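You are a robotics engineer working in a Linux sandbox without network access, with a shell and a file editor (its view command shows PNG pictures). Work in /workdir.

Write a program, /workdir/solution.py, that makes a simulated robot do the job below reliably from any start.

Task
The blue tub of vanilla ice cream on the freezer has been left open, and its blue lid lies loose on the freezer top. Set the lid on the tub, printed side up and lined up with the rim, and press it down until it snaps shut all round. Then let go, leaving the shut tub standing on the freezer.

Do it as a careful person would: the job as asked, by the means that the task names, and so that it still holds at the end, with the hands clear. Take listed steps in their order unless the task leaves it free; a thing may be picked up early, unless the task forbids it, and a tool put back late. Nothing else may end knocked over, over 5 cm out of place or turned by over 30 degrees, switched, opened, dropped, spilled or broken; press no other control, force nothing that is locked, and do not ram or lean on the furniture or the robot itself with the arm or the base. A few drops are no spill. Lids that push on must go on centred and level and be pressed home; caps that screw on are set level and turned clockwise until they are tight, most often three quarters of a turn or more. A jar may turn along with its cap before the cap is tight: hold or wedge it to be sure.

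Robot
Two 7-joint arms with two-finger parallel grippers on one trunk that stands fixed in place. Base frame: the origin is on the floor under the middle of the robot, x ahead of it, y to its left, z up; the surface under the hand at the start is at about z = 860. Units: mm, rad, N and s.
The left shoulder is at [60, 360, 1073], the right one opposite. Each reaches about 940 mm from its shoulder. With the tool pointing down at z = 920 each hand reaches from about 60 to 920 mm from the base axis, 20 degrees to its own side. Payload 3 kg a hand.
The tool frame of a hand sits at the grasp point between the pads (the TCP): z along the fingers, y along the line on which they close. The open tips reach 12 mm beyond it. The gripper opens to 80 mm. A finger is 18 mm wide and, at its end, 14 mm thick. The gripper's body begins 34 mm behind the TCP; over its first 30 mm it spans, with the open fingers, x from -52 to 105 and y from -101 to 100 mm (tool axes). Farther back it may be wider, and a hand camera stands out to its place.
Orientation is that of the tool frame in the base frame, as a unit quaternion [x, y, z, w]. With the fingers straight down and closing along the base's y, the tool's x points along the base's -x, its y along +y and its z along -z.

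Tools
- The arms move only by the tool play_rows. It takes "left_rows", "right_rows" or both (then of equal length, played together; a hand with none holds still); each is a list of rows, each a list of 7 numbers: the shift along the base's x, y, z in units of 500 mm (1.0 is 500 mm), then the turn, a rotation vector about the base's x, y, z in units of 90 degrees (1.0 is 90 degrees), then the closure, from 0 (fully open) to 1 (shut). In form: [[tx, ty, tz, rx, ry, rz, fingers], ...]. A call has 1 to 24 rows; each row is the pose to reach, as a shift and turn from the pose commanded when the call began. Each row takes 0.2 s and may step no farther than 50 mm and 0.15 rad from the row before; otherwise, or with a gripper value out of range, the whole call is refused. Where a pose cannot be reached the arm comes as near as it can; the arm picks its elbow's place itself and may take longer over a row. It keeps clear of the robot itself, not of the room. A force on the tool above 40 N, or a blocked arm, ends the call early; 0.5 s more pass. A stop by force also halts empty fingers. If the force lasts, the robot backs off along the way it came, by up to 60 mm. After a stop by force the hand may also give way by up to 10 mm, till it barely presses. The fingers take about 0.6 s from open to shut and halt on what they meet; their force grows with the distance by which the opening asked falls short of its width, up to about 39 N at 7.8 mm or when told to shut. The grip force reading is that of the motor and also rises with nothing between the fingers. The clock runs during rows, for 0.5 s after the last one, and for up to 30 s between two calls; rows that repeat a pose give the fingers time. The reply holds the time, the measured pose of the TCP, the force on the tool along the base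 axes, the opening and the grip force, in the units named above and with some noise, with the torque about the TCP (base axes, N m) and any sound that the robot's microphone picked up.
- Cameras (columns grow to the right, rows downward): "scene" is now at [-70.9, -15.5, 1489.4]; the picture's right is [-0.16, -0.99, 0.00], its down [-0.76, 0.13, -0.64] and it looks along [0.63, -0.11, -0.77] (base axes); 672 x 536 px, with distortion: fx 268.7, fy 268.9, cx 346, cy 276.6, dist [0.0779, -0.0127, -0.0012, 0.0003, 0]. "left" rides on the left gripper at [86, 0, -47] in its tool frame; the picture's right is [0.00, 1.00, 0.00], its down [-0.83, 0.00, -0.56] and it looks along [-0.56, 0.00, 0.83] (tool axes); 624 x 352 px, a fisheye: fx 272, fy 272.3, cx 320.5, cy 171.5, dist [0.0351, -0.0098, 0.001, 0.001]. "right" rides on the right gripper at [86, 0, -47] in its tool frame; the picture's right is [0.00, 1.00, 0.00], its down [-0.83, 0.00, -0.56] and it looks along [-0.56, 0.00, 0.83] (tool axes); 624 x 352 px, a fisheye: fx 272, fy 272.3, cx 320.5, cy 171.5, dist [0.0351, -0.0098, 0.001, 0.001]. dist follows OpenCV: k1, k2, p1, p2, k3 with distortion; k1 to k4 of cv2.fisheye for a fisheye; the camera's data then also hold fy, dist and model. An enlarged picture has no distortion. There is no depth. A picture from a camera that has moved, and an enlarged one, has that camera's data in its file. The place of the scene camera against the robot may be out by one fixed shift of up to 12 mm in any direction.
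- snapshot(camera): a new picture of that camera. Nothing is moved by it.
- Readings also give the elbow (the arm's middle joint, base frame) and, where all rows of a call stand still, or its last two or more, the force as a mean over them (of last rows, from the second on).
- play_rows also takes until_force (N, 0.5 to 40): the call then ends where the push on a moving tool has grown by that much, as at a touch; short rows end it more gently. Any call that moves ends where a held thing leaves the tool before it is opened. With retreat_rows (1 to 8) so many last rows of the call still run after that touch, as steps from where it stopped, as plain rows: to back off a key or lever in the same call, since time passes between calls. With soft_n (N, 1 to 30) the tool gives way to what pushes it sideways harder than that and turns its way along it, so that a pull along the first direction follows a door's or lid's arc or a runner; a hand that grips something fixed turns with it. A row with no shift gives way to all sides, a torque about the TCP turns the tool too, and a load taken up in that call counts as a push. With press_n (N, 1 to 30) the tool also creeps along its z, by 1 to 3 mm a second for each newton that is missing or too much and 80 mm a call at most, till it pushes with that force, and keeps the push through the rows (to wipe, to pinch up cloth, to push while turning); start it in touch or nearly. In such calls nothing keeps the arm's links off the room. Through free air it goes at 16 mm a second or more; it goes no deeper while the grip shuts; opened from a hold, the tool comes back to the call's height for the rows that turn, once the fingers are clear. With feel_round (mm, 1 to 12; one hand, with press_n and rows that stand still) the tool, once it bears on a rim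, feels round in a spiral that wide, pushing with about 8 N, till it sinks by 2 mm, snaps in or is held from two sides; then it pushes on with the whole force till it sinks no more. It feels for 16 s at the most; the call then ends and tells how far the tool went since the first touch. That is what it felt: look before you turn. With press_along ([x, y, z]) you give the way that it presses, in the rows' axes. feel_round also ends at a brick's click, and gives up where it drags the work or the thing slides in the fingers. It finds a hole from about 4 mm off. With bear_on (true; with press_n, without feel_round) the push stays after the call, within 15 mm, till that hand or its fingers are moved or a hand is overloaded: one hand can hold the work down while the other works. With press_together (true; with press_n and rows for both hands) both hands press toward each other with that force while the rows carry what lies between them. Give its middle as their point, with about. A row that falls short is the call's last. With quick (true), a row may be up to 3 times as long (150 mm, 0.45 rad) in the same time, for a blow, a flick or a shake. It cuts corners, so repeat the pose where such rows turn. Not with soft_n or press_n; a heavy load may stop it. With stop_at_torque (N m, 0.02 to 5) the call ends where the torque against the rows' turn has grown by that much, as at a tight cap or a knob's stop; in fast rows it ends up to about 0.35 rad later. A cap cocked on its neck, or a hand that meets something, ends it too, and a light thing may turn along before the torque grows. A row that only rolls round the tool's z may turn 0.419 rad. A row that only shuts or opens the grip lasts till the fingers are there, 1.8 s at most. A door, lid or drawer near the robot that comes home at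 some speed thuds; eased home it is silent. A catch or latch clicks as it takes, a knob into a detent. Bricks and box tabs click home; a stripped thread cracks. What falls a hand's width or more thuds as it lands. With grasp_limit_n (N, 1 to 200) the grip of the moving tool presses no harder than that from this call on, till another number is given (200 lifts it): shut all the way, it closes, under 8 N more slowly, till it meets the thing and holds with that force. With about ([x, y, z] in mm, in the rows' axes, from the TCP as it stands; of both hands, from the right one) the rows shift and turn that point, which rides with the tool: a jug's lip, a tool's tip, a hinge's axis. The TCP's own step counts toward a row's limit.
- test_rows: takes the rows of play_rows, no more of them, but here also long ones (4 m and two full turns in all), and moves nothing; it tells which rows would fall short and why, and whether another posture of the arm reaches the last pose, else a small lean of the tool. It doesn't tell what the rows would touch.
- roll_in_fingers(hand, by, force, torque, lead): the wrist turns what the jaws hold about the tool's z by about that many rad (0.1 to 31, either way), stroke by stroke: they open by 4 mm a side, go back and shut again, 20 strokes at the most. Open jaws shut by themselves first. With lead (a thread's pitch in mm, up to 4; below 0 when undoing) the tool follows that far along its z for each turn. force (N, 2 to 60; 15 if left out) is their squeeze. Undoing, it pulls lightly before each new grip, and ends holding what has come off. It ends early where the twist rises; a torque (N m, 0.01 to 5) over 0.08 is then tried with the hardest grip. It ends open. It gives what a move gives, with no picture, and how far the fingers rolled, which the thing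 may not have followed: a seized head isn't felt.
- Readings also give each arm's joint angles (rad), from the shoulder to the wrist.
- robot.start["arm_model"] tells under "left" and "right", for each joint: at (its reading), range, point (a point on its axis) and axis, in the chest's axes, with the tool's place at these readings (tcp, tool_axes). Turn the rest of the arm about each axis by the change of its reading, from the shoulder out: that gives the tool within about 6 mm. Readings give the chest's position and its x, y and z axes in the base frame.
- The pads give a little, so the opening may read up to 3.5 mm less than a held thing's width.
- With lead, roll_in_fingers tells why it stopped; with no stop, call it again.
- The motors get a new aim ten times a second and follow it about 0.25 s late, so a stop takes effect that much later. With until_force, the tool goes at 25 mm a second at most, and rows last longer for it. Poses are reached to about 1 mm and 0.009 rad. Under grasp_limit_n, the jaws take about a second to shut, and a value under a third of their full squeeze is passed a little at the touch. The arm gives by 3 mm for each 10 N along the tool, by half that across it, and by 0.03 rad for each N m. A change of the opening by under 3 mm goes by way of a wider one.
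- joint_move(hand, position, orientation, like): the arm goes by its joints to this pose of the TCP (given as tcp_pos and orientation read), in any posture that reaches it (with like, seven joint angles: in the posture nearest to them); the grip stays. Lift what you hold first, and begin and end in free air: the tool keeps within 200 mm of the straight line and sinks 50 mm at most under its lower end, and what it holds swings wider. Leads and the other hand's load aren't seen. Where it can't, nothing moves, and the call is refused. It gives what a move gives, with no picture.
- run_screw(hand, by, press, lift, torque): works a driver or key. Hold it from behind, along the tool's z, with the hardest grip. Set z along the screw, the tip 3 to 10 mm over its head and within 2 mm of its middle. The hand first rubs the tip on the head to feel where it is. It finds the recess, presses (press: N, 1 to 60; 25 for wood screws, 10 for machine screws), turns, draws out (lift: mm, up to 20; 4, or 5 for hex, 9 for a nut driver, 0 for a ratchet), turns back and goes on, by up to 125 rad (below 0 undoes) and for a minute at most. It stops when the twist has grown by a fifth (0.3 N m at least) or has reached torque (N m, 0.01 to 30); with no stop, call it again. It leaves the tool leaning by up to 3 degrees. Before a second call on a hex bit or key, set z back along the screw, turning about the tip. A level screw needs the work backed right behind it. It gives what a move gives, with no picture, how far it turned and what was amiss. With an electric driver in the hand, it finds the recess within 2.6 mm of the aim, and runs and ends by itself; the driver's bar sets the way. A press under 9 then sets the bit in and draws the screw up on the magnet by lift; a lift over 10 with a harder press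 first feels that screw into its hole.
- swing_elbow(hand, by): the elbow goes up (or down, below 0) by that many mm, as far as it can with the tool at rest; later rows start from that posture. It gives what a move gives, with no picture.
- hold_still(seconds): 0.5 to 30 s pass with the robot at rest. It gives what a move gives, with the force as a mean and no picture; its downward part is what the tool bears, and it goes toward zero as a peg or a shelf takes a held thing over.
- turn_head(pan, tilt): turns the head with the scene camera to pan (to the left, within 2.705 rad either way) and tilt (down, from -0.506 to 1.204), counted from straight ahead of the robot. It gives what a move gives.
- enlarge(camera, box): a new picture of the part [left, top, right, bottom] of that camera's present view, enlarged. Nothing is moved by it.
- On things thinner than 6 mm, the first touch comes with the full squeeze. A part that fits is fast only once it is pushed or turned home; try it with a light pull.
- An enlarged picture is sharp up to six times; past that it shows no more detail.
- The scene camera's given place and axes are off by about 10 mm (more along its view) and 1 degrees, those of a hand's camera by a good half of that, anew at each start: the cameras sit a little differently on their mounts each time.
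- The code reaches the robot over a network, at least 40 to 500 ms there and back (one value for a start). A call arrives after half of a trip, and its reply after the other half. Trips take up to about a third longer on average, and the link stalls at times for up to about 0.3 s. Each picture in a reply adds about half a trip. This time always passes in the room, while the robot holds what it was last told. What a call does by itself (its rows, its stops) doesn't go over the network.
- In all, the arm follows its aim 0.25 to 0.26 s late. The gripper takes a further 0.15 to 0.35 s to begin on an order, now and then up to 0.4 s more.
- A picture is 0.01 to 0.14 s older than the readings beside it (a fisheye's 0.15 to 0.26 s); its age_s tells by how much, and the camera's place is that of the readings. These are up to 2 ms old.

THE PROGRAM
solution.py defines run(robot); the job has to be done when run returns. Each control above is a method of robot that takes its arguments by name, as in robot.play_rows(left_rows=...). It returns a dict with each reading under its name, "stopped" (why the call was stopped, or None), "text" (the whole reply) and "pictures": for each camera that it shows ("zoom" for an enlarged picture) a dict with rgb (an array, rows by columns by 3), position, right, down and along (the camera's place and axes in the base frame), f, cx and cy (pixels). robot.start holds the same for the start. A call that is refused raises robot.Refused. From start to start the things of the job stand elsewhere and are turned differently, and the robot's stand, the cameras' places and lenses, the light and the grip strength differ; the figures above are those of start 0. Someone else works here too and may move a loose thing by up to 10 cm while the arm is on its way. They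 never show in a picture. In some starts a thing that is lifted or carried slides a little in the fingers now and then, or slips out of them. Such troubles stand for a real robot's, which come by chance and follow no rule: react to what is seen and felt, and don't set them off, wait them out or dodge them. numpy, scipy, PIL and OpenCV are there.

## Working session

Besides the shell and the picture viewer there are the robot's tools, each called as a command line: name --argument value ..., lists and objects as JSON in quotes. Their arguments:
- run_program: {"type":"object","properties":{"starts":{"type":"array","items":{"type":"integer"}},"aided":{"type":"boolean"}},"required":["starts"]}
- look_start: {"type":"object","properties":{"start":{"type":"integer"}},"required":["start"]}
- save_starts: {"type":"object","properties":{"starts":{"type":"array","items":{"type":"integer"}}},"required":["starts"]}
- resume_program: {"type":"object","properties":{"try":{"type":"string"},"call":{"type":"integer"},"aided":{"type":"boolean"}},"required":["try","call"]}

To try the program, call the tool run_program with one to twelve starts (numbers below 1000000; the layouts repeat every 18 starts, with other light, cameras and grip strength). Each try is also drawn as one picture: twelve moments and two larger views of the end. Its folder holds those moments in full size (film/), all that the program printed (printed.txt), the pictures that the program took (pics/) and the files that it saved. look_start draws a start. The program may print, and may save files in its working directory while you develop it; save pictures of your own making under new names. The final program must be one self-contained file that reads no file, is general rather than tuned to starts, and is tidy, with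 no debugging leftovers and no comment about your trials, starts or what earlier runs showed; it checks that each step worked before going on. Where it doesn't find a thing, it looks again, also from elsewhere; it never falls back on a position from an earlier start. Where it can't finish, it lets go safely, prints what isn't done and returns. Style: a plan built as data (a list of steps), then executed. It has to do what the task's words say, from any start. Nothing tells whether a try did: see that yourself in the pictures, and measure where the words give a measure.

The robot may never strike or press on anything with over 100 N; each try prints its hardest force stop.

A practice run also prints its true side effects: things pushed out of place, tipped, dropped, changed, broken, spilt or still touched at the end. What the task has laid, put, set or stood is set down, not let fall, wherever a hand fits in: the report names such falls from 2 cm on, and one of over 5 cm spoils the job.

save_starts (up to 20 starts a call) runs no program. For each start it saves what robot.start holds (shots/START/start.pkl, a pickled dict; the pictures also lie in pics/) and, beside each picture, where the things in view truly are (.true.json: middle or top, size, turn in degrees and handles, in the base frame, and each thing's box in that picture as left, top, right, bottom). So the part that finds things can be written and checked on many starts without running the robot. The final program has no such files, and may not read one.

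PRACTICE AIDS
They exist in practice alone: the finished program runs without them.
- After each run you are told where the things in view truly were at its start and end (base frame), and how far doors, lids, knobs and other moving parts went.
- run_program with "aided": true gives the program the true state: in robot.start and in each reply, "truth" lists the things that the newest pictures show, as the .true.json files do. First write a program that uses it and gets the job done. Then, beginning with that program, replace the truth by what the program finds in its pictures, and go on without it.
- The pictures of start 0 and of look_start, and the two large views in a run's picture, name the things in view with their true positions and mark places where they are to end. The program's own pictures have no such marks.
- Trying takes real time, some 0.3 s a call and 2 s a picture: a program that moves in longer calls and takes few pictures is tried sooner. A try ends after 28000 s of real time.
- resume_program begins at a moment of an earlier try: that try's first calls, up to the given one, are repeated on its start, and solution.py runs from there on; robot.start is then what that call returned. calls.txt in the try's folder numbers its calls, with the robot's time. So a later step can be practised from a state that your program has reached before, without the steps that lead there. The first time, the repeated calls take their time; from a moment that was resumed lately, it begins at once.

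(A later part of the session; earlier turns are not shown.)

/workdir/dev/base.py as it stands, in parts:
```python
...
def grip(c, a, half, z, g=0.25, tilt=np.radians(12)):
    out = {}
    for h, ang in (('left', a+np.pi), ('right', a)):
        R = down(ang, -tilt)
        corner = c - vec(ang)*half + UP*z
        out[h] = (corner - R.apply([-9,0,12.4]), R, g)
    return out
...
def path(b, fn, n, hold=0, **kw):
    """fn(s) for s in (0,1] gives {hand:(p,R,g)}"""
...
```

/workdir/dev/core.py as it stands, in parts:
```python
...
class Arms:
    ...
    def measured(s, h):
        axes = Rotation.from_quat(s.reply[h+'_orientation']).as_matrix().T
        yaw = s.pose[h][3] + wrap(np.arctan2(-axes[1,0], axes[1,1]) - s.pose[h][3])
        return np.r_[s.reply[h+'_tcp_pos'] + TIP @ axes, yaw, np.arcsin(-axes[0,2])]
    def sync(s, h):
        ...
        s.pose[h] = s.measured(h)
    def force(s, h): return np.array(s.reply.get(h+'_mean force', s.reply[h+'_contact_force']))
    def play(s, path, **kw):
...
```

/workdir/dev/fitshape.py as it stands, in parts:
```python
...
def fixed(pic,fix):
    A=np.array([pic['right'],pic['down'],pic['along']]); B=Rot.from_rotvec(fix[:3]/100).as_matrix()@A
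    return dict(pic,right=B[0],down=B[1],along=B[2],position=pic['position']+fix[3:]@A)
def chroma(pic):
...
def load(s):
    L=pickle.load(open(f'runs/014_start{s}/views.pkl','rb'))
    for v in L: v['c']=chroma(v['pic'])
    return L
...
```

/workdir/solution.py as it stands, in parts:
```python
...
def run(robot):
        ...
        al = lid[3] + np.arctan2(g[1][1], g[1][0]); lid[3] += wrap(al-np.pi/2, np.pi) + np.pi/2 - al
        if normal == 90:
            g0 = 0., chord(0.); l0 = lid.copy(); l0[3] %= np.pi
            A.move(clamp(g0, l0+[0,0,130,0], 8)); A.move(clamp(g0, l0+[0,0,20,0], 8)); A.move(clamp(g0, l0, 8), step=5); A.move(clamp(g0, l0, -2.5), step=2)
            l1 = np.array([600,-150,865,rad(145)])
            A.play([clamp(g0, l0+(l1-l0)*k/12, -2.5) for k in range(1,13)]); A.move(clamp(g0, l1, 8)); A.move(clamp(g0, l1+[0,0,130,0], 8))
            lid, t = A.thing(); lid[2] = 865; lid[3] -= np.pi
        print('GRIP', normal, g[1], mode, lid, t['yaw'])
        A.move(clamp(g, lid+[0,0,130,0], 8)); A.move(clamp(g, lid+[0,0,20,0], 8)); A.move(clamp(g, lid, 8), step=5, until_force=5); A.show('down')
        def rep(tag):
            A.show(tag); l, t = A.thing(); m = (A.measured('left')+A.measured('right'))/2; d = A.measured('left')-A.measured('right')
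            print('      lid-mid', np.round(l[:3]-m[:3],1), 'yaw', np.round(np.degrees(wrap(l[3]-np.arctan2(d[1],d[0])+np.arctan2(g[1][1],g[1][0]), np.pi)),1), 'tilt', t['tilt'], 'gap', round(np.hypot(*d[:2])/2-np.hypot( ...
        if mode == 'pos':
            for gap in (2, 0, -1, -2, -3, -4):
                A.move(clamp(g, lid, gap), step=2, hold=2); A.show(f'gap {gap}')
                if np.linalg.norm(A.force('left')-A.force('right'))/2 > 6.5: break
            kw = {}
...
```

```bash
cd /workdir; cat > dev/main.py <<'E'
"""Set the loose lid on the ice cream tub and press it shut.

The lid is wider than a gripper opens. It is therefore nudged to a place where both hands have room,
clamped between their fingertips, carried to the tub and pressed home. PLAN, at the end, lists the steps.

Units: mm, rad, N, in the base frame.
The pose of a thing is (x, y, z of its underside, yaw of its long axis).
The pose of a hand is (x, y, z of the front edge of its fingertips, yaw that it faces, lean that way).
"""
from collections import namedtuple
from itertools import product

import cv2
import numpy as np
from scipy.ndimage import gaussian_filter1d
from scipy.optimize import least_squares, nnls
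from scipy.spatial.transform import Rotation

rad = np.radians
UP = np.array([0., 0., 1.])

# The things. An outline is a rounded rectangle: half length, half width, height over the underside.
Ring = namedtuple('Ring', 'a b z')
ROUNDNESS = 3.92
LID_FOOT, LID_TOP = Ring(85., 57.3, 0.), Ring(85., 58.3, 8.4)
ICE_CREAM, RIM_INSIDE, RIM = Ring(75.84, 51.89, 59.7), Ring(78.95, 53.69, 89.), Ring(81.5, 56.3, 89.)
RINGS = {'lid': (LID_FOOT, LID_TOP), 'tub': (ICE_CREAM, RIM_INSIDE)}
LID_THICKNESS = 9.4
SHUT_HEIGHT = 94.2
SEAT_HEIGHT = SHUT_HEIGHT - LID_THICKNESS
NOMINAL_SURFACE = 860.
HANDLE_HEIGHT = 42.

# The robot.
HANDS = ('left', 'right')
SIDE = {'left': 1, 'right': -1}
PARK = {hand: np.array([450., 330. * SIDE[hand], 1140., 0., 0.]) for hand in HANDS}
TIP = np.array([-9., 0., 12.4])
CAMERA = np.array([86., 0., -47.])
FINGER_WIDTH = 18.
FINGER_POINTS = [(x, s * y, z) for x in (-9, 9) for s in (-1, 1) for y, z in ((44, 12.4), (64, -15))]
BODY_POINTS = ([(x, y, -34) for x in (-28, 28) for y in range(-100, 101, 25)]
               + [(x, y, z) for x, z in ((-52, -45), (68, -30), (105, -30)) for y in (-20, 20)])
HULL = np.array(FINGER_POINTS + BODY_POINTS, float) - TIP
ARM_LENGTH, WRIST_HEIGHT, WRIST_OFFSET = 719., 210., 88.
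WRIST_TWIST = rad(-195), rad(105)
ARMS_CROSSING = rad(68)

# The way of working. Heights are those of the fingertips over the surface.
OPENING = 60.
SPREAD, PINCHED = 1 - OPENING / 80, 1.
LEANS = rad([12, 22, 32])
TIP_HEIGHT, TRAVEL_HEIGHT, LOOK_HEIGHT = 5., 140., 170.
TOUCH_GAP, OPEN_GAP = 1.4, 9.
SQUEEZE, PRESS = 8., 20.
MAX_SETBACKS = 12


class Setback(Exception):
    """A step did not work. The job goes on at the step `resume`, or else at the step's own fallback."""

    def __init__(self, why, resume=None):
        super().__init__(why)
        self.resume = resume


# ---------------------------------------------------------------- geometry

def heading(yaw):
    yaw = np.asarray(yaw, float)
    return np.stack([np.cos(yaw), np.sin(yaw), 0 * yaw], -1)


def wrap(angle, period=2 * np.pi):
    return (angle + period / 2) % period - period / 2


def turned(points, yaw):
    return points[..., :1] * heading(yaw) + points[..., 1:2] * heading(yaw + np.pi / 2) + points[..., 2:3] * UP


def place(pose, points):
    return pose[..., :3] + turned(points, pose[..., 3])


def local(pose, points):
    return turned(points - pose[..., :3], -pose[..., 3])


def at_height(pose, z):
    pose = np.array(pose, float)
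    pose[..., 2] = z
    return pose


def apart(one, other):
    """The farthest that a point of a thing's outline lies from its place in the other pose."""
    return np.hypot(*(one - other)[:2]) + LID_TOP.a * abs(wrap(one[3] - other[3], np.pi))


def level(points, ring):
    """1 on the ring, less inside, more outside."""
    return (np.abs(points[..., 0] / ring.a) ** ROUNDNESS + np.abs(points[..., 1] / ring.b) ** ROUNDNESS) ** (1 / ROUNDNESS)


def outline(ring, count=120):
    points = heading(np.linspace(0, 2 * np.pi, count, endpoint=False)) * [ring.a, ring.b, 0]
    return points / level(points, ring)[:, None] + ring.z * UP


def tool_axes(pose):
    ahead, lean = heading(pose[..., 3]), pose[..., 4:5]
    return np.stack([-np.cos(lean) * ahead - np.sin(lean) * UP, heading(pose[..., 3] + np.pi / 2),
                     np.sin(lean) * ahead - np.cos(lean) * UP], -2)


def tool_frame(pose):
    axes = tool_axes(pose)
    return pose[:3] - TIP @ axes, Rotation.from_matrix(axes.T)


def hand_pose(tip, yaw, lean=0.):
    return np.stack(np.broadcast_arrays(tip[..., 0], tip[..., 1], tip[..., 2], yaw, lean), -1)


def viewpoint(target, yaw, lean, distance, sideways=0.):
    """A hand pose whose camera has the target in the free part of its picture."""
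    pose, slant = np.array([0., 0., 0., yaw, lean]), rad(24) + lean
    eye = target - distance * (np.sin(slant) * heading(yaw) - np.cos(slant) * UP) + sideways * heading(yaw + np.pi / 2)
    return hand_pose(eye + (TIP - CAMERA) @ tool_axes(pose), yaw, lean)


class Contact:
    """The two spread fingertips of a hand on the lid's edge, at the side or corner that faces `normal`."""

    def __init__(self, normal):
        self.normal = normal
        edge = at_height(outline(LID_TOP, 2400), 0)
        edge = edge[np.argsort(-edge @ heading(normal))]
        across = edge @ heading(normal + np.pi / 2)
        count = np.argmax(np.maximum.accumulate(across) - np.minimum.accumulate(across) >= OPENING) + 1
        self.points = edge[[np.argmin(across[:count]), np.argmax(across[:count])]]
        self.middle = self.points.mean(0)
        self.bearing = np.arctan2(self.middle[1], self.middle[0])

    def steers(self, direction, curvature, friction=.3, support=90.):
        """Whether the lid stays on both fingertips when it is pushed along this arc."""
        wrenches = []
        for (x, y, _), slip in product(self.points, (-friction, friction)):
            outward = [np.sign(v) * abs(v / size) ** (ROUNDNESS - 1) / size for v, size in ((y, LID_TOP.b), (x, LID_TOP.a))]
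            fx, fy, _ = -heading(np.arctan2(*outward) + slip)
            wrenches.append([fx, fy, (x * fy - y * fx) / support])
        return nnls(np.transpose(wrenches), np.r_[heading(direction)[:2], support * curvature])[1] < 1e-3

    def clamp(self, lid, gap, leans=(LEANS[0], LEANS[0])):
        """The poses of both hands, here and opposite, each `gap` short of the lid."""
        out = turned(self.middle + gap * heading(self.normal), lid[..., 3])
        middle, yaw = lid[..., :3] + TIP_HEIGHT * UP, lid[..., 3] + self.normal
        return {'left': hand_pose(middle + out, yaw - np.pi, leans[0]), 'right': hand_pose(middle - out, yaw, leans[1])}

    def uncrossed(self, lid):
        """The same pose of the lid, given half turns till this contact lies on the robot's left."""
        lid = np.array(lid, float)
        square = np.arctan2(lid[..., 1], lid[..., 0]) + np.pi / 2 - self.bearing
        lid[..., 3] = square + wrap(lid[..., 3] - square, np.pi)
        return lid


# ---------------------------------------------------------------- vision

Edges = namedtuple('Edges', 'view index points pixels normals')
Sighting = namedtuple('Sighting', 'pose support')


class View:
    """A picture of a hand camera. `mount` is that camera's correction: a turn (0.01 rad), then a shift."""

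    def __init__(self, picture, mount):
        self.picture, self.mount = picture, mount
        rgb = cv2.GaussianBlur(picture['rgb'].astype(np.float32), (0, 0), .6)
        light = rgb.sum(2)
        self.tint = np.log(((rgb[..., 0] + rgb[..., 1]) / 2 + 6) / (rgb[..., 2] + 6))
        self.tint -= np.median(self.tint[light >= min(150, np.median(light))])
        self.shade = np.log(light + 18)
        self.tint[light < 12] = self.shade[light < 12] = np.nan
        self.axes = np.array([picture['right'], picture['down'], picture['along']])

    def eye(self):
        return self.picture['position'] + self.mount[3:] @ self.axes

    def project(self, points):
        picture = self.picture
        ray = (points - self.eye()) @ (cv2.Rodrigues(self.mount[:3] / 100)[0] @ self.axes).T
        off_axis = np.hypot(ray[..., 0], ray[..., 1]) + 1e-9
        angle = np.arctan2(off_axis, ray[..., 2])
        scale = angle * np.polyval([*picture['dist'][::-1], 1], angle ** 2) / off_axis
        return ray[..., :2] * scale[..., None] * [picture['f'], picture['fy']] + [picture['cx'], picture['cy']]


def sample(layer, pixels):
    return cv2.remap(layer, np.clip(pixels, -9, 9999).astype(np.float32), None, cv2.INTER_LINEAR, borderValue=np.nan)


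def grid(xs, ys):
    return np.stack(np.meshgrid(xs, ys, [0.], indexing='ij'), -1)[:, :, 0]


def blobs(view, kind, z, count=2, cell=4.):
    """Rough poses of what has the colour and size of the lid, or of the ice cream in the tub."""
    ring = LID_TOP if kind == 'lid' else ICE_CREAM
    area = grid(np.arange(250, 1100, cell), np.arange(-700, 700, cell))
    tint = np.nan_to_num(sample(view.tint, view.project(area + (z + ring.z) * UP)))
    mask = (tint < -.4 if kind == 'lid' else (tint > .17) & (tint < .65)).astype(np.float32)
    patch, yaws, scores = grid(*[cell * np.arange(-28, 29)] * 2), rad(np.arange(0, 180, 10)), []
    for yaw in yaws:
        size = level(turned(patch, -yaw), ring)
        inside, outside = (size < .95) & (size > (.7 if kind == 'lid' else 0)), (size > 1.07) & (size < 1.3)
        scores.append(cv2.filter2D(mask, -1, inside / inside.sum() - outside / outside.sum()))
    scores = np.array(scores)
    for _ in range(count):
        turn, i, j = np.unravel_index(np.argmax(scores), scores.shape)
        if scores[turn, i, j] < .25:
            return
        yield np.r_[area[i, j, :2], z, yaws[turn]]
        scores[:, max(i - 15, 0):i + 16, max(j - 15, 0):j + 16] = 0


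def find_edges(view, kind, pose, reach):
    """The colour edges within `reach` pixels of the thing's outline as it would look at this pose."""
    eye, steps, found = local(pose, view.eye()), np.arange(-reach - 4, reach + 4.01, .25), []
    for ring, other in (RINGS[kind], RINGS[kind][::-1]):
        points = outline(ring)
        behind = level(eye + (points - eye) * (eye[2] - other.z) / (eye[2] - ring.z), other)
        pixels = view.project(place(pose, points))
        normals = (np.roll(pixels, -1, 0) - np.roll(pixels, 1, 0))[:, ::-1] * [1, -1]
        normals *= np.sum(normals * (view.project(place(pose, points * [1.01, 1.01, 1])) - pixels), 1)[:, None]
        normals /= np.linalg.norm(normals, axis=1)[:, None] + 1e-12
        profile = sample(view.tint, pixels[:, None] + normals[:, None] * steps[:, None]) * (-1 if kind == 'lid' else 1)
        good = np.isfinite(profile).all(1)
        profile = np.nan_to_num(profile)
        fall = -gaussian_filter1d(profile, 3, axis=1, order=1)
        row, peak = np.arange(len(points)), np.argmax(fall[:, 16:-16], 1) + 16
        before, top, after = (fall[row, peak + k] for k in (-1, 0, 1))
        inside, outside = profile[row, peak - 10], profile[row, peak + 10]
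        good &= (top > before) & (top > after)
        if kind == 'lid':
            good &= (behind > 1.003) & (inside - outside > .3) & (outside < .35)
        else:
            good &= (behind < .98) & (inside - outside > .1) & (outside > -.12) & (inside > .2)
        offset = steps[peak[good]] + .125 * (before - after)[good] / (before - 2 * top + after)[good]
        found.append((row[good], points[good], pixels[good] + normals[good] * offset[:, None], normals[good]))
    return Edges(view, *map(np.concatenate, zip(*found)))


def misfit(edges, pose):
    return np.sum((edges.view.project(place(pose, edges.points)) - edges.pixels) * edges.normals, 1)


def fit(views, kind, guess, reaches=(18, 8, 3), slack=.01):
    """Fits the outline to the pictures, z to within about `slack`. Support is the share of it that was seen."""
    pose = guess
    for reach in reaches:
        edges = [find_edges(view, kind, pose, reach) for view in views]
        if sum(len(e.index) for e in edges) < 15:
            return Sighting(guess, 0.)
        pose = least_squares(lambda p: np.concatenate([misfit(e, p) for e in edges] + [(p[2:3] - guess[2]) / slack]),
                             pose, loss='soft_l1', f_scale=reach / 6, x_scale=[1, 1, min(slack, 1), .01]).x
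    seen = np.concatenate([e.index[np.abs(misfit(e, pose)) < 1.2] for e in edges])
    return Sighting(pose, len(set(seen)) / 120)


def detect(views, kind, z, slack=.01, needed=.6):
    """The pose of the lid or the tub, wherever the pictures show it, or None."""
    sightings = [fit(views, kind, guess, slack=slack) for view in views for guess in blobs(view, kind, z)]
    best = max(sightings, key=lambda s: s.support, default=Sighting(None, 0.))
    return best.pose if best.support >= needed else None


def adjust(sightings, things, mounts, surface, slack):
    """Fits the camera mounts (in place), the things' poses and the surface height to all sightings at once."""
    def unpack(x):
        mounts['left'][:], mounts['right'][:] = x[:6], x[6:12]
        return {'lid': np.insert(x[12:15], 2, x[18]), 'tub': np.insert(x[15:18], 2, x[18])}

    def residuals(x):
        poses = unpack(x)
        return np.concatenate([misfit(e, poses[kind]) for kind, e in edges] + [x[:12] * .03, (x[18:] - surface) / slack])

    x = np.r_[mounts['left'], mounts['right'], np.delete(things['lid'], 2), np.delete(things['tub'], 2), surface]
    edges = [(kind, find_edges(view, kind, np.r_[pose[:3], things[kind][3] + wrap(pose[3] - things[kind][3], np.pi)], 3))
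             for view, kind, pose in sightings]
    for scale in (2, .5, .3):
        x = least_squares(residuals, x, loss='soft_l1', f_scale=scale, x_scale='jac', max_nfev=40).x
        things = unpack(x)
        edges = [(kind, find_edges(view, kind, things[kind], 3)) for view, kind, _ in sightings]
    return things


def find_ledge(views, middle):
    """The flat strip that the things are on, between the nearest straight line on either side of `middle`.

    Returns a pose on its front edge that faces inward and its depth, or None."""
    xs, ys = np.arange(-340., 340., 2.), np.arange(-240., 241., 8.)
    area = grid(xs, ys) + middle
    slopes = [np.abs(np.gradient(sample(view.shade, view.project(area)), axis=0)) for view in views]
    slope = np.ma.median(np.ma.masked_invalid(slopes), axis=0).filled(0)
    yaws = rad(np.arange(-25, 25.1, .5))
    lines = [np.median([np.interp(xs - y * np.tan(yaw), xs, column) for y, column in zip(ys, slope.T)], axis=0) for yaw in yaws]
    best = np.argmax(np.max(lines, axis=1))
    marked = xs[lines[best] > .03]
    front, back = marked[marked < -30], marked[marked > -30]
    if not len(front) or not len(back):
        return None
    return np.r_[middle + [front.max(), 0, 0], yaws[best]], (back.min() - front.max()) * np.cos(yaws[best])


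# ---------------------------------------------------------------- planning

GRIPS = [Contact(rad(normal)) for normal in (0, 45, -45, 90)]
Push = namedtuple('Push', 'hand path away lid')


def push_patterns():
    """All steady pushes in the lid's frame: the lid's poses along each, and the contact's middle and normal."""
    lengths, patterns = np.arange(0., 151., 15.), []
    for contact in (Contact(rad(normal)) for normal in range(0, 360, 45)):
        for slant, curvature in product(rad(np.arange(-45, 46, 15)), np.arange(-2, 3) / 400):
            direction, turn = contact.normal + np.pi + slant, curvature * lengths
            if contact.steers(direction, curvature):
                shift = heading(direction + turn / 2) * (lengths * np.sinc(turn / 2 / np.pi))[:, None]
                patterns.append((np.c_[shift, turn], contact.middle, contact.normal))
    return [np.array(part) for part in zip(*patterns)]


class Planner:
    """Knows where the arms reach and where the hands have room. All margins are in mm; above 0 is possible."""

    def __init__(self, start):
        self.shoulder = {hand: np.add(start['chest position'], start['arm_model'][hand]['point'][0]) for hand in HANDS}
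        self.patterns = push_patterns()
        self.surface = NOMINAL_SURFACE
        self.tub = self.ledge = self.depth = self.home = None

    def reach(self, hand, pose):
        axes = tool_axes(pose)
        arm = pose[..., :3] - (TIP + WRIST_HEIGHT * UP) @ axes - self.shoulder[hand]
        along = np.sum(arm * axes[..., 2, :], -1)
        stretch = np.hypot(np.sqrt(np.sum(arm ** 2, -1) - along ** 2) - WRIST_OFFSET, along)
        twist = SIDE[hand] * (pose[..., 3] - np.arctan2(arm[..., 1], arm[..., 0]))
        return np.min([ARM_LENGTH - 8 - stretch, 200 * (twist - WRIST_TWIST[0]), 200 * (WRIST_TWIST[1] - twist)], axis=0)

    def from_tub(self, points):
        points = local(self.tub, points)
        return np.hypot(points[..., 0], points[..., 1]) * (1 - 1 / np.maximum(level(points, RIM), 1e-6))

    def clearance(self, pose):
        """Of a hand near the surface: from the tub, and from handles that may stand behind the ledge."""
        points = pose[..., None, :3] + HULL @ tool_axes(pose)
        body = local(self.ledge, points[..., len(FINGER_POINTS):, :])
        handles = np.where(body[..., 2] < HANDLE_HEIGHT, self.depth + 25 - body[..., 0], np.inf)
        return np.minimum(self.from_tub(points).min(-1) - 4, handles.min(-1))

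    def room(self, lid):
        """Of the lid: from the ledge's front, from its back, from straying sideways, and from the tub."""
        edge, middle = place(lid[..., None, :], outline(LID_TOP, 16)), local(self.ledge, lid[..., :3])
        return np.stack([middle[..., 0] - 75, self.depth - 8 - local(self.ledge, edge)[..., 0].max(-1),
                         150 - np.abs(middle[..., 1] - local(self.ledge, self.home[:3])[1]), self.from_tub(edge).min(-1) - 15], -1)

    def crossing(self, grip, lid):
        square = np.arctan2(lid[..., 1], lid[..., 0]) + np.pi / 2
        return 200 * (ARMS_CROSSING - np.maximum(*(np.abs(lid[..., 3] + angle - square) for angle in (grip.normal, grip.bearing))))

    def at_ledge(self, grip, lid):
        """The margin for clamping the lid on the surface and lifting it."""
        lid = grip.uncrossed(lid)
        margins = [self.crossing(grip, lid)]
        for hand, pose in grip.clamp(lid, OPEN_GAP).items():
            margins += [self.clearance(pose), self.reach(hand, pose), self.reach(hand, at_height(pose, self.surface + TRAVEL_HEIGHT))]
        return np.min(margins, axis=0)

    def at_tub(self, grip):
        """The margin for setting the lid on the tub, and the least lean of each hand that gives it ample reach."""
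        lid = grip.uncrossed(self.tub)
        margins, leans = [self.crossing(grip, lid)], []
        for hand, poses in grip.clamp(lid, OPEN_GAP, (LEANS, LEANS)).items():
            reach = np.minimum(*(self.reach(hand, at_height(poses, self.surface + z)) for z in (SEAT_HEIGHT, LOOK_HEIGHT)))
            choice = np.argmax(np.minimum(reach, 15))
            margins.append(reach[choice])
            leans.append(LEANS[choice])
        return min(margins), np.array(leans)

    def grips(self):
        """The grips that can set the lid on the tub, but for those that are much tighter than the best."""
        margins = [self.at_tub(grip)[0] for grip in GRIPS]
        return [grip for grip, margin in zip(GRIPS, margins) if margin > max(0, min(max(margins), 15) - 5)]

    def readiness(self, lid, grips):
        return np.max([self.at_ledge(grip, lid) for grip in grips], axis=0)

    def pushes(self, lid):
        """The pushes that can be made from here, and the margin of each."""
        moves, middles, normals = self.patterns
        lids = np.concatenate([place(lid, moves[..., :3]), lid[3] + moves[..., 3:]], -1)
        normals = lids[..., 3] + normals[:, None]
        tips, outward = place(lids, middles[:, None]) + TIP_HEIGHT * UP, heading(normals)
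        allowed = np.all(self.room(lids) >= np.minimum(self.room(lid) - 1, 0), -1)
        options = []
        for backward in (False, True):
            paths = hand_pose(tips + outward * (TOUCH_GAP + backward * FINGER_WIDTH), normals + (0 if backward else np.pi))
            standoff = paths + np.pad(outward, ((0, 0), (0, 0), (0, 2))) * (OPEN_GAP - TOUCH_GAP)
            clear = np.where(allowed, self.clearance(standoff), -1)
            for hand in HANDS:
                natural = SIDE[hand] * rad(-70)
                unwind = np.zeros_like(paths)
                unwind[..., 3] = natural + wrap(paths[:, :1, 3] - natural) - paths[:, :1, 3]
                reach = self.reach(hand, at_height(standoff + unwind, self.surface + TRAVEL_HEIGHT))
                margin = np.minimum.accumulate(np.minimum(clear, reach), axis=1)
                options.append((hand, paths + unwind, margin))
        margins = np.array([margin for _, _, margin in options])
        choice, margin = np.argmax(np.minimum(margins, 40) + np.array([0, 3, 0, 3])[:, None, None], 0), margins.max(0)
        found = [(Push(options[choice[i, k]][0], options[choice[i, k]][1][i, :k + 1], outward[i, [0, k]], lids[i, k]), margin[i, k])
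                 for i, k in zip(*np.nonzero(margin > 3)) if k > 0]
        return found

    def next_push(self, lid, grips, ample=25., beam=20):
        """The first push of the best short series that leaves the lid ready for one of the grips, or None."""
        series, best = [(lid, None, 0.)], (-np.inf, None)
        for _ in range(3):
            longer = [(push.lid, first or push, cost + 6 + .3 * len(push.path) + .4 * max(0, 15 - margin))
                      for pose, first, cost in series for push, margin in self.pushes(pose)]
            if not longer:
                break
            ready = self.readiness(np.array([pose for pose, _, _ in longer]), grips)
            scores = np.minimum(ready, ample) - [cost for _, _, cost in longer]
            top = np.argmax(np.where(ready > 4, scores, -np.inf))
            if ready[top] > 4 and scores[top] > best[0]:
                best = scores[top], longer[top][1]
            if best[0] > ample - 6 - min(cost for _, _, cost in longer):
                break
            series = []
            for i in np.argsort(-scores):
                if len(series) < beam and all(apart(longer[i][0], pose) > 40 for pose, _, _ in series):
                    series.append(longer[i])
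        return best[1]

    def resting_place(self, grip):
        """Where to lay the lid down from this grip, best so that a grip fit for the tub can take it again."""
        spots = place(self.ledge, grid(np.arange(80, self.depth - 60, 15), local(self.ledge, self.home[:3])[1] + np.arange(-140, 141, 20)))
        lids = np.array([[*spot, yaw] for spot in spots.reshape(-1, 3) for yaw in rad(np.arange(0, 180, 10))])
        margin = np.minimum(self.at_ledge(grip, lids), self.room(lids).min(-1) + 10)
        score = 10 * np.minimum(margin, 10) + np.clip(self.readiness(lids, self.grips() or GRIPS), -80, 25)
        return grip.uncrossed(lids[np.argmax(score)])


# ---------------------------------------------------------------- arms

class Arms:
    """Moves the hands through poses and keeps what was commanded, measured and heard."""

    def __init__(self, robot):
        self.robot, self.reply = robot, robot.start
        self.pose = {hand: np.zeros(5) for hand in HANDS}
        self.aim, self.closure, self.snapped = {}, dict.fromkeys(HANDS, SPREAD), False
        for hand in HANDS:
            self.adopt(hand)

    def measured(self, hand):
        axes = Rotation.from_quat(self.reply[hand + '_orientation']).as_matrix().T
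        yaw = self.pose[hand][3] + wrap(np.arctan2(-axes[1, 0], axes[1, 1]) - self.pose[hand][3])
        return np.r_[self.reply[hand + '_tcp_pos'] + TIP @ axes, yaw, np.arcsin(-axes[0, 2])]

    def force(self, hand):
        return np.array(self.reply.get(hand + '_mean force', self.reply[hand + '_contact_force']))

    def adopt(self, hand):
        """Counts the next move from the measured pose, which takes out what the hand is off by."""
        self.pose[hand] = self.measured(hand)
        self.aim[hand] = np.array(self.reply[hand + '_tcp_pos']), Rotation.from_quat(self.reply[hand + '_orientation'])

    def rows(self, hand, poses):
        position, orientation = self.aim[hand]
        return [[*(p - position) / 500, *(r * orientation.inv()).as_rotvec() / (np.pi / 2), self.closure[hand]]
                for p, r in map(tool_frame, poses)]

    def play(self, path, until_force=None):
        """Plays a list of {hand: pose}. Returns whether the rows were ended by `until_force`."""
        for first in range(0, len(path), 22):
            part = path[first:first + 22]
            call = {hand + '_rows': self.rows(hand, [poses[hand] for poses in part]) for hand in part[0]}
            if until_force:
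                call['until_force'] = until_force
            self.reply = self.robot.play_rows(**call)
            self.snapped |= any('heard' in line and 'snap' in line for line in self.reply['text'].splitlines())
            for hand, pose in part[-1].items():
                self.pose[hand], self.aim[hand] = pose, tool_frame(pose)
            astray = max(np.linalg.norm((self.measured(hand) - pose)[:3]) for hand, pose in part[-1].items()) > 12
            if self.reply['stopped'] or astray:
                for hand in part[0]:
                    self.adopt(hand)
                if until_force and 'as was asked' in (self.reply['stopped'] or ''):
                    return True
                raise Setback(self.reply['stopped'] or 'a hand did not reach its place')
        return False

    def move(self, goals, step=45., hold=0, until_force=None):
        ways = {hand: goal - self.pose[hand] for hand, goal in goals.items()}
        count = int(max(np.ceil(max(np.linalg.norm(way[:3]) / step, np.abs(way[3:]).sum() / .11, 1)) for way in ways.values()))
        return self.play([{hand: self.pose[hand] + way * min(k / count, 1) for hand, way in ways.items()}
                          for k in range(1, count + hold + 1)], until_force)

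    def settle(self, goals):
        for hand in goals:
            self.adopt(hand)
        self.move(goals, step=8.)

    def rise(self, z):
        low = {hand: at_height(pose, z) for hand, pose in self.pose.items() if pose[2] < z - 3}
        if low:
            self.move(low, step=30.)

    def travel(self, goals, z):
        """Goes to poses high up, by way of height z. A hand without a goal is parked."""
        self.rise(z)
        parked = {hand: pose for hand, pose in PARK.items()
                  if (hand not in goals or len(goals) > 1) and not np.allclose(self.pose[hand], pose)}
        if parked:
            self.move(parked)
        if len(goals) > 1:
            self.move({hand: np.r_[(goal[:3] + PARK[hand][:3]) / 2, goal[3:]] for hand, goal in goals.items()})
        if goals:
            self.move(goals)


class Hold:
    """The lid clamped between the hands. Its pose follows from where the fingertips are measured to be."""

    def __init__(self, arms, grip, lid):
        self.arms, self.grip, self.command = arms, grip, lid
        self.gap, self.leans, self.tilt = OPEN_GAP, np.array([LEANS[0], LEANS[0]]), 0.
        self.offset, self.rise_at_rest = np.zeros(4), 0.

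    def goals(self, command, leans):
        poses = self.grip.clamp(command, self.gap, leans)
        return {hand: at_height(pose, pose[2] + SIDE[hand] * self.tilt / 2) for hand, pose in poses.items()}

    def span(self):
        return (self.arms.measured('left') - self.arms.measured('right'))[:3]

    def between(self):
        middle, span = sum(map(self.arms.measured, HANDS))[:3] / 2, self.span()
        return np.r_[middle, self.command[3] + wrap(np.arctan2(span[1], span[0]) - self.grip.bearing - self.command[3])]

    def squeeze(self):
        return (self.arms.force('left') - self.arms.force('right')) @ self.span() / np.linalg.norm(self.span()) / 2

    def lid(self):
        between = self.between()
        return np.r_[place(between, self.offset[:3]), between[3] + self.offset[3]]

    def know(self, lid):
        between = self.between()
        self.offset = np.r_[local(between, lid[:3]), wrap(lid[3] - between[3], np.pi)]

    def set_gap(self, gap):
        self.gap = gap
        self.arms.move(self.goals(self.command, self.leans), step=2., hold=2)

    def close(self):
        """Squeezes. Returns whether the lid is between the fingertips as expected."""
        self.set_gap(0.)
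        while self.squeeze() < SQUEEZE - 1.5 and self.gap > -6:
            self.set_gap(self.gap - min(2., (SQUEEZE - self.squeeze()) / 3))
        self.know(self.command)
        self.rise_at_rest = self.span()[2]
        slack = np.hypot(*self.span()[:2]) / 2 - np.linalg.norm(self.grip.middle) - TOUCH_GAP
        return self.squeeze() > SQUEEZE / 2 and abs(slack) < 2

    def shift(self, target, leans=None, step=25., until_force=None):
        """One move of the lid toward the target that also levels it and restores the squeeze."""
        start, first_leans = self.command, self.leans
        way, self.leans = target - self.lid(), first_leans if leans is None else leans
        self.tilt -= self.span()[2] - self.rise_at_rest
        self.gap += np.clip((self.squeeze() - SQUEEZE) / 6, -1, 1)
        count = int(max(1, np.linalg.norm(way[:3]) / step + abs(way[3]) / .08 + np.abs(self.leans - first_leans).max() / .06) + .99)
        shares = np.minimum(np.arange(1, count + 3) / count, 1)
        self.command = start + way
        return self.arms.play([self.goals(start + s * way, first_leans + s * (self.leans - first_leans)) for s in shares], until_force)

    def carry(self, target, leans=None, exact=False):
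        """Takes the lid to the target in stages. Returns whether it is still held."""
        start, first_leans = self.lid(), self.leans
        stages = int(np.linalg.norm((target - start)[:3]) / 150 + abs((target - start)[3]) / .6) + 1
        for share in np.arange(1, stages + 1) / stages:
            self.shift(start + share * (target - start), None if leans is None else first_leans + share * (leans - first_leans))
            if self.squeeze() < 1.5:
                return False
        for _ in range(4 if exact else 0):
            if apart(self.lid(), target) > .35 or abs(self.span()[2] - self.rise_at_rest) > .8:
                self.shift(target)
        return True


# ---------------------------------------------------------------- the job

class Job:
    """What is known so far, and the steps. Each step checks its outcome and raises a Setback if that is wrong."""

    def __init__(self, robot):
        self.robot, self.arms, self.planner = robot, Arms(robot), Planner(robot.start)
        self.mounts = {hand: np.zeros(6) for hand in HANDS}
        self.things, self.sightings, self.grip, self.hold = {}, [], None, None

    @property
    def surface(self):
        return self.planner.surface

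    def note(self, kind, pose):
        self.things[kind] = pose
        if kind == 'tub':
            self.planner.tub = pose

    def travel(self, goals):
        self.arms.travel(goals, self.surface + TRAVEL_HEIGHT)

    def view(self, hand):
        return View(self.robot.snapshot(camera=hand)['pictures'][hand], self.mounts[hand])

    def lookouts(self, target):
        """Poses to look from: round the target if there is one, then all along the freezer top."""
        def round_about(point, distance, turns):
            first = 'left' if point[1] > 0 else 'right'
            for hand, turn in product(sorted(HANDS, key=lambda hand: hand != first), turns):
                pose = viewpoint(point, -SIDE[hand] * rad(turn), rad(10), distance)
                if self.planner.reach(hand, pose) > 0:
                    yield hand, pose

        if target is not None:
            yield from round_about(target[:3] + 30 * UP, 280, (0, 75))
        for y in (-150, 150, -400, 400):
            yield from round_about(np.array([680., y, self.surface]), 380, (0,))

    def look_for(self, kinds, slack=.01):
        """Looks from one place after another till all the kinds have been seen."""
        missing = list(kinds)
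        while missing:
            kind = missing[0]
            for hand, pose in self.lookouts(self.things.get(kind)):
                self.travel({hand: pose})
                view = self.view(hand)
                for other in list(missing):
                    found = detect([view], other, self.surface, slack)
                    if found is not None:
                        self.note(other, found)
                        missing.remove(other)
                if kind not in missing:
                    break
            else:
                raise Setback(f'the {kind} was not found')

    def touch(self, hand, pose, clear, below):
        """Lowers the hand from `clear` over the pose to at most `below` under it. Returns the height of a touch."""
        self.arms.move({hand: at_height(pose, pose[2] + clear)}, step=30.)
        if self.arms.move({hand: at_height(pose, pose[2] - below)}, step=2., until_force=2.5):
            return self.arms.measured(hand)[2]
        return None

    def poke_pose(self, point, hand):
        """The pose of an upright hand with its pinched fingertips on the point."""
        yaw = np.arctan2(*(point - self.planner.shoulder[hand])[1::-1])
        return hand_pose(point + FINGER_WIDTH / 2 * heading(yaw), yaw)

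    def nearer_hand(self, point):
        return max(HANDS, key=lambda hand: self.planner.reach(hand, self.poke_pose(point, hand)))

    def carry(self, target, leans=None, exact=False):
        if not self.hold.carry(target, leans, exact):
            self.hold = None
            raise Setback('the lid has left the fingers', 'make room')

    def let_go(self):
        """Lays a held lid down on the ledge and lifts the hands."""
        if self.hold:
            spot, z = self.planner.resting_place(self.grip), self.surface + TRAVEL_HEIGHT - TIP_HEIGHT
            if self.hold.lid()[2] > self.surface + 10:
                self.carry(at_height(self.hold.lid(), z))
                self.carry(at_height(spot, z), LEANS[[0, 0]])
                self.carry(at_height(spot, self.surface + 8))
                self.hold.shift(spot, step=2., until_force=4)
            self.note('lid', at_height(self.hold.lid(), self.surface))
            hold, self.hold = self.hold, None
            hold.set_gap(OPEN_GAP)
        self.arms.rise(self.surface + TRAVEL_HEIGHT)

    # The steps.

    def find_things(self):
        self.things = {}
        if self.arms.reply is self.robot.start:
            for hand, kind in product(HANDS, RINGS):
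                found = detect([View(self.robot.start['pictures'][hand], self.mounts[hand])], kind, self.surface, 20., .5)
                if found is not None:
                    self.note(kind, found)
        self.look_for([kind for kind in RINGS if kind not in self.things], 20.)

    def calibrate(self):
        """Both cameras look at the things from several sides; their mounts are fitted so that all views agree."""
        targets = {'tub': self.things['tub'][:3] + 70 * UP, 'lid': self.things['lid'][:3] + 30 * UP}
        self.sightings = []
        for hand, own, other in (('left', 'tub', 'lid'), ('right', 'lid', 'tub')):
            for kind, turn, lean, distance, sideways in ((own, 0, 0, 225, -90), (own, -20, -10, 260, 0), (own, 0, 5, 225, 90),
                                                         (other, 35, 20, 280, 0), (own, 90, 18, 230, 0)):
                pose = viewpoint(targets[kind], -SIDE[hand] * rad(turn), rad(lean), distance, SIDE[hand] * sideways)
                while self.planner.reach(hand, pose) < 0:
                    pose[:2] += .02 * (self.planner.shoulder[hand] - pose[:3])[:2]
                self.travel({hand: pose})
                view = self.view(hand)
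                found = {kind: detect([view], kind, self.surface, 20., .5) for kind in RINGS}
                self.sightings += [(view, kind, pose) for kind, pose in found.items() if pose is not None]
        for hand in HANDS:
            if len({view for view, _, _ in self.sightings if view.mount is self.mounts[hand]}) < 4:
                raise Setback(f'the {hand} camera saw too little of the things')
        self.fit_cameras(self.surface, 10.)

    def fit_cameras(self, surface, slack):
        things = adjust(self.sightings, self.things, self.mounts, surface, slack)
        refits = [(view, kind, fit([view], kind, things[kind], (3,))) for view, kind, _ in self.sightings]
        agreed = [(view, kind, s.pose) for view, kind, s in refits if s.support > .4 and apart(s.pose, things[kind]) < 2.5]
        if len(agreed) < len(refits) - 1 or len({kind for _, kind, _ in agreed}) < 2:
            for mount in self.mounts.values():
                mount[:] = 0
            raise Setback('the pictures do not agree on where the things are', 'find the things')
        self.sightings, self.planner.surface = agreed, things['lid'][2]
        for kind, pose in things.items():
            self.note(kind, pose)

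    def survey(self):
        """Finds the front and back of the ledge in the pictures, and its height by touch."""
        planner = self.planner
        ledge = find_ledge({view for view, _, _ in self.sightings}, (self.things['lid'] + self.things['tub'])[:3] / 2)
        if ledge is None or ledge[1] < 150:
            raise Setback('the edges of the freezer top were not found')
        planner.ledge, planner.depth, planner.home = *ledge, self.things['lid']
        spots = place(planner.ledge, grid([40., 70.], local(planner.ledge, planner.home[:3])[1] + np.arange(-120, 121, 30))).reshape(-1, 3)
        poses = [(self.nearer_hand(spot), self.poke_pose(spot, self.nearer_hand(spot))) for spot in spots]
        hand, pose = max(poses, key=lambda p: min(planner.clearance(p[1]), planner.reach(*p), 90 * level(local(planner.home, p[1][:3]), LID_TOP) - 110))
        self.arms.closure[hand] = PINCHED
        self.travel({hand: at_height(pose, self.surface + TRAVEL_HEIGHT)})
        z = self.touch(hand, pose, 15, 15)
        self.arms.rise(self.surface + TRAVEL_HEIGHT)
        if z is None or abs(z - self.surface) > 6:
            raise Setback('the freezer top was not felt where it was seen')
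        planner.ledge[2] = z
        self.fit_cameras(z, .01)

    def make_room(self):
        """Nudges the lid till both hands can clamp it with a grip that also reaches the tub."""
        self.let_go()
        self.arms.closure = dict.fromkeys(HANDS, SPREAD)
        for _ in range(7):
            self.look_for(RINGS)
            lid, grips = self.things['lid'], self.planner.grips()
            if not grips:
                raise Setback('the tub is out of reach of the two hands')
            self.grip = max(grips, key=lambda grip: self.planner.at_ledge(grip, lid))
            if self.planner.at_ledge(self.grip, lid) > 4:
                return
            push = self.planner.next_push(lid, grips)
            if push is None:
                raise Setback('there is no room to move the lid')
            start, end = (pose + np.r_[away, 0, 0] * (OPEN_GAP - TOUCH_GAP) for pose, away in zip(push.path[[0, -1]], push.away))
            self.travel({push.hand: at_height(start, self.surface + TRAVEL_HEIGHT)})
            if not self.descend({push.hand: start}):
                raise Setback('a hand met something beside the lid')
            self.arms.play([{push.hand: pose} for pose in push.path], until_force=10)
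            self.arms.move({push.hand: self.arms.pose[push.hand] + end - push.path[-1]})
        raise Setback('the lid did not go where it was pushed')

    def descend(self, goals):
        """Lowers the hands beside the lid, feeling for what may be in the way. Returns whether they got there."""
        near = {hand: at_height(pose, pose[2] + 12) for hand, pose in goals.items()}
        if self.arms.move(near, step=10., until_force=6):
            return False
        self.arms.settle(near)
        return not self.arms.move(goals, step=3., until_force=4)

    def take_lid(self):
        lid = self.grip.uncrossed(self.things['lid'])
        self.travel(self.grip.clamp(at_height(lid, self.surface + TRAVEL_HEIGHT), OPEN_GAP))
        seen = fit([self.view(hand) for hand in HANDS], 'lid', lid, (8, 3, 3))
        if seen.support < .6 or self.planner.at_ledge(self.grip, seen.pose) < 0:
            raise Setback('the lid is no longer where it was')
        self.arms.move(self.grip.clamp(at_height(seen.pose, self.surface + TRAVEL_HEIGHT - TIP_HEIGHT), OPEN_GAP))
        if not self.descend(self.grip.clamp(seen.pose, OPEN_GAP)):
            raise Setback('a hand met something beside the lid')
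        self.arms.settle(self.grip.clamp(seen.pose, OPEN_GAP / 2))
        self.hold = Hold(self.arms, self.grip, seen.pose)
        if not self.hold.close():
            raise Setback('the fingertips did not close on the lid')
        self.carry(at_height(seen.pose, self.surface + TRAVEL_HEIGHT - TIP_HEIGHT))

    def over_tub(self, height, exact=False):
        margin, leans = self.planner.at_tub(self.grip)
        if margin < 0:
            raise Setback('the tub now stands out of reach of this grip', 'make room')
        self.carry(self.grip.uncrossed(at_height(self.things['tub'], self.surface + height)), leans, exact)

    def bring_lid(self):
        """Hovers over the tub, following it till it is seen right under the lid."""
        height = LOOK_HEIGHT - TIP_HEIGHT
        self.carry(at_height(self.hold.lid(), self.surface + height - 25))
        for _ in range(5):
            self.over_tub(height)
            views, before = [self.view(hand) for hand in HANDS], self.things['tub']
            seen = fit(views, 'tub', before, (8, 3, 3))
            tub = seen.pose if seen.support > .5 else detect(views, 'tub', self.surface, needed=.4)
            if tub is None:
                raise Setback('the tub is not in sight of the hands', 'make room')
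            self.note('tub', tub)
            if apart(tub, before) < 4:
                return
        raise Setback('the tub does not stay in its place')

    def set_lid(self):
        self.over_tub(RIM.z + 25)
        seen = fit([self.view(hand) for hand in HANDS], 'tub', self.things['tub'], (4, 3))
        if seen.support < .2 or apart(seen.pose, self.things['tub']) > 3:
            raise Setback('the tub is no longer under the lid')
        self.over_tub(RIM.z + 8)
        self.over_tub(RIM.z + 2.5, exact=True)
        self.hold.shift(self.grip.uncrossed(at_height(self.things['tub'], self.surface + SEAT_HEIGHT)), step=1., until_force=3)
        hold, self.hold = self.hold, None
        self.leans = hold.leans
        self.note('lid', hold.lid())
        hold.command = self.grip.uncrossed(self.things['lid'])
        for hand in HANDS:
            self.arms.adopt(hand)
        hold.set_gap(OPEN_GAP)
        self.arms.rise(self.surface + LOOK_HEIGHT + 30)

    def press_shut(self):
        seen = fit([self.view(hand) for hand in HANDS], 'lid', self.things['lid'], (8, 3, 3), 10.)
        self.note('lid', seen.pose)
        lid = at_height(seen.pose, self.surface + SHUT_HEIGHT)
        hand = self.nearer_hand(lid[:3])
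        self.arms.closure[hand] = PINCHED
        self.travel({hand: at_height(self.poke_pose(lid[:3], hand), self.surface + TRAVEL_HEIGHT)})
        for x, y in ((0, 0), (58, 34), (0, 38), (-58, 34), (-58, -34), (0, -38), (58, -34)):
            pose = self.poke_pose(place(lid, np.array([x, y, 0.])), hand)
            z = self.touch(hand, pose, 10, 5)
            print('touch', x, y, z and round(z - self.surface, 1), self.arms.snapped)
            if z is None or z > lid[2] + 1.2:
                raise Setback('not seated', 'end')
            self.arms.move({hand: at_height(self.arms.pose[hand], z - 8)}, step=1.5, until_force=PRESS - 5)
            self.arms.move({hand: at_height(pose, pose[2] + 10)})

    def withdraw(self):
        self.travel({})


Step = namedtuple('Step', 'name action fallback')
PLAN = [
    Step('find the things', Job.find_things, 'find the things'),
    Step('calibrate the cameras', Job.calibrate, 'find the things'),
    Step('survey the freezer top', Job.survey, 'find the things'),
    Step('make room', Job.make_room, 'make room'),
    Step('take the lid', Job.take_lid, 'make room'),
    Step('bring the lid over the tub', Job.bring_lid, 'bring the lid over the tub'),
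    Step('set the lid on the rim', Job.set_lid, 'bring the lid over the tub'),
    Step('press it shut', Job.press_shut, 'press it shut'),
    Step('end', Job.withdraw, 'end'),
]


def run(robot):
    job, names = Job(robot), [step.name for step in PLAN]
    index = setbacks = 0
    while index < len(PLAN) and setbacks < MAX_SETBACKS:
        step = PLAN[index]
        try:
            step.action(job)
            index += 1
        except (Setback, robot.Refused) as trouble:
            print(f'Could not {step.name}: {trouble}')
            index = names.index(getattr(trouble, 'resume', None) or step.fallback)
            setbacks += 1
E
cat > dev/t_detect.py <<'E'
import sys, time, json, glob, pickle; sys.path.insert(0,'dev')
from main import *
def truth(s):
    t={}
    for f in glob.glob(f'shots/{s}/pics/*.true.json'):
        for x in json.load(open(f))['things']: t[x['name']]=x
    return {k:np.array([*t[n]['centre'][:2],860,rad(t[n]['yaw'])]) for k,n in (('lid','lid'),('tub','ice cream tub'))}
if __name__=='__main__':
  for s in range(18):
    st=pickle.load(open(f'shots/{s}/start.pkl','rb')); T=truth(s); out=[]; t0=time.time()
    for h in HANDS:
        v=View(st['pictures'][h],np.zeros(6))
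        for k in RINGS:
            S=[fit([v],k,g,slack=20.) for g in blobs(v,k,860.)]
            out.append(h[0]+k+' '+','.join(f'{x.support:.2f}/{apart(x.pose,T[k]):.0f}' for x in S))
    print(s,' | '.join(out),round(time.time()-t0,1))
E
python3 dev/t_detect.py
```

```text
0 llid 0.93/19,0.13/104 | ltub 0.82/10,0.00/781 | rlid 0.98/13,0.11/137 | rtub 0.83/14,0.00/752 0.5
1 llid 0.71/5,0.28/154 | ltub 0.86/6,0.32/720 | rlid 1.00/8,0.13/153 | rtub 0.78/8,0.00/804 0.5
2 llid 0.96/20,0.18/71 | ltub 0.88/11,0.23/231 | rlid 0.97/11,0.09/88 | rtub 0.78/7 0.6
3 llid 1.00/8 | ltub 0.85/4,0.00/909 | rlid 1.00/4 | rtub 0.82/10,0.00/910 0.5
4 llid 0.92/22,0.20/69 | ltub 0.86/10,0.00/922 | rlid 1.00/9,0.16/46 | rtub 0.78/8,0.00/822 0.6
5 llid 0.97/9,0.69/15 | ltub 0.69/6,0.00/790 | rlid 1.00/12,0.17/59 | rtub 0.82/7,0.08/644 0.6
6 llid 0.98/12 | ltub 0.93/6,0.00/726 | rlid 0.93/20 | rtub 0.78/8 0.5
7 llid 0.95/7 | ltub 0.82/9,0.00/1044 | rlid 1.00/4 | rtub 0.81/2,0.00/950 0.5
8 llid 0.48/63,0.33/108 | ltub 0.82/3,0.00/578 | rlid 1.00/5,0.23/423 | rtub 0.00/41,0.00/807 0.6
9 llid 0.97/7 | ltub 0.54/7,0.00/613 | rlid 0.99/2,0.13/151 | rtub 0.73/8,0.23/780 0.5
10 llid 1.00/14,0.19/64 | ltub 0.88/7,0.00/671 | rlid 1.00/8,0.31/381 | rtub 0.75/6,0.00/817 0.6
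11 llid 0.97/13,0.19/59 | ltub 0.82/3,0.00/663 | rlid 1.00/8,0.14/63 | rtub 0.75/8,0.31/943 0.6
12 llid 1.00/16,0.19/50 | ltub 0.78/9,0.00/817 | rlid 1.00/7,0.11/52 | rtub 0.12/338,0.00/838 0.6
13 llid 0.93/17 | ltub 0.87/11,0.19/221 | rlid 0.93/7,0.17/395 | rtub 0.78/3,0.17/744 0.6
14 llid 0.96/12 | ltub 0.87/4,0.00/741 | rlid 1.00/11,0.17/49 | rtub 0.77/11,0.75/11 0.6
15 llid 0.93/15 | ltub 0.90/6,0.00/869 | rlid 0.97/8 | rtub 0.82/10,0.19/676 0.6
16 llid 1.00/16 | ltub 0.88/6,0.00/785 | rlid 1.00/3,0.25/475 | rtub 0.62/4,0.28/850 0.6
17 llid 0.97/18 | ltub 0.83/11,0.00/830 | rlid 0.92/3,0.15/55 | rtub 0.74/5 0.6
```

```bash
cd /workdir; cat > dev/t_plan.py <<'E'
import sys, time, pickle; sys.path.insert(0,'dev')
from main import *
from t_detect import truth
def setup(s):
    st=pickle.load(open(f'shots/{s}/start.pkl','rb')); T=truth(s); P=Planner(st); lid=T['lid']
    P.tub=T['tub']; P.home=lid; P.ledge=np.array([lid[0]-205,0,860,0.]); P.depth=265
    return P,lid
def sim(P,lid):
    out=[]; grips=P.grips()
    if not grips: return 'NO GRIP'
    for n in range(6):
        g=max(grips,key=lambda g:P.at_ledge(g,lid))
        if P.at_ledge(g,lid)>4: return ' '.join(out)+f' => grip {np.degrees(g.normal):.0f} margin {P.at_ledge(g,lid):.0f} tub {P.at_tub(g)[0]:.0f} {np.degrees(P.at_tub(g)[1]).round()}'
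        p=P.next_push(lid,grips)
        if p is None: return ' '.join(out)+' STUCK'
        lid=p.lid; out.append(f'{p.hand[0]}{np.degrees(p.path[0,3]):.0f}->{np.round(lid[:2]-P.home[:2])},{np.degrees(lid[3]-P.home[3]):.0f}')
    return 'LOOP'
if __name__=='__main__':
  for s in range(18):
    P,lid=setup(s); t0=time.time()
    print(s,[round(np.degrees(g.normal)) for g in P.grips()],sim(P,lid),round(time.time()-t0,1))
  print(P.patterns[0].shape)
E
python3 dev/t_plan.py
```

```text
0 [0, -45] r180->[-116.  -31.],0 => grip 0 margin 30 tub 91 [12. 12.] 0.0
1 [45, 90] r180->[-119.  -13.],-17 r163->[-17. -77.],-17 r28->[-60. -90.],-11 => grip 45 margin 28 tub 33 [12. 12.] 0.8
2 [0, 45, 90]  => grip 0 margin 12 tub 112 [12. 12.] 0.0
3 [0, 45]  => grip 0 margin 18 tub 81 [12. 12.] 0.0
4 [0, 45] r45->[ -9. -29.],-4 => grip 0 margin 32 tub 36 [12. 12.] 0.0
5 [90] r135->[-109.   75.],-39 => grip 90 margin 33 tub 47 [12. 12.] 0.0
6 [0, -45] r45->[-56. -49.],21 => grip 0 margin 27 tub 42 [12. 12.] 0.0
7 [45] r135->[-55.  24.],-17 => grip 45 margin 26 tub 69 [12. 12.] 0.0
8 [90] r180->[-118.    5.],-34 r-34->[-82. -23.],-41 => grip 90 margin 11 tub 116 [12. 12.] 0.8
9 [-45] r-45->[-38.  25.],-6 r174->[-127.   25.],6 r-39->[-107.  -63.],19 => grip -45 margin 20 tub 38 [12. 12.] 1.1
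10 [0, -45] r45->[-42. -16.],13 => grip 0 margin 26 tub 74 [12. 12.] 0.0
11 [45] r135->[-55.  24.],-17 => grip 45 margin 35 tub 78 [12. 12.] 0.0
12 [45] r-45->[-28.  10.],-9 r-9->[-118.   -0.],-9 => grip 45 margin 33 tub 48 [12. 12.] 0.3
13 [-45, 90] r180->[-45.  -3.],6 => grip -45 margin 5 tub 52 [12. 12.] 0.3
14 [0, -45]  => grip 0 margin 24 tub 14 [12. 32.] 0.0
15 [-45, 90] r45->[-79. -42.],26 => grip -45 margin 34 tub 49 [12. 12.] 0.0
16 [-45] r180->[-59.   7.],17 => grip -45 margin 38 tub 51 [12. 12.] 0.0
17 [-45, 90] r-45->[-79.  42.],-26 r154->[-122.   55.],-39 => grip 90 margin 28 tub 45 [12. 12.] 0.2
(68, 11, 4)
```

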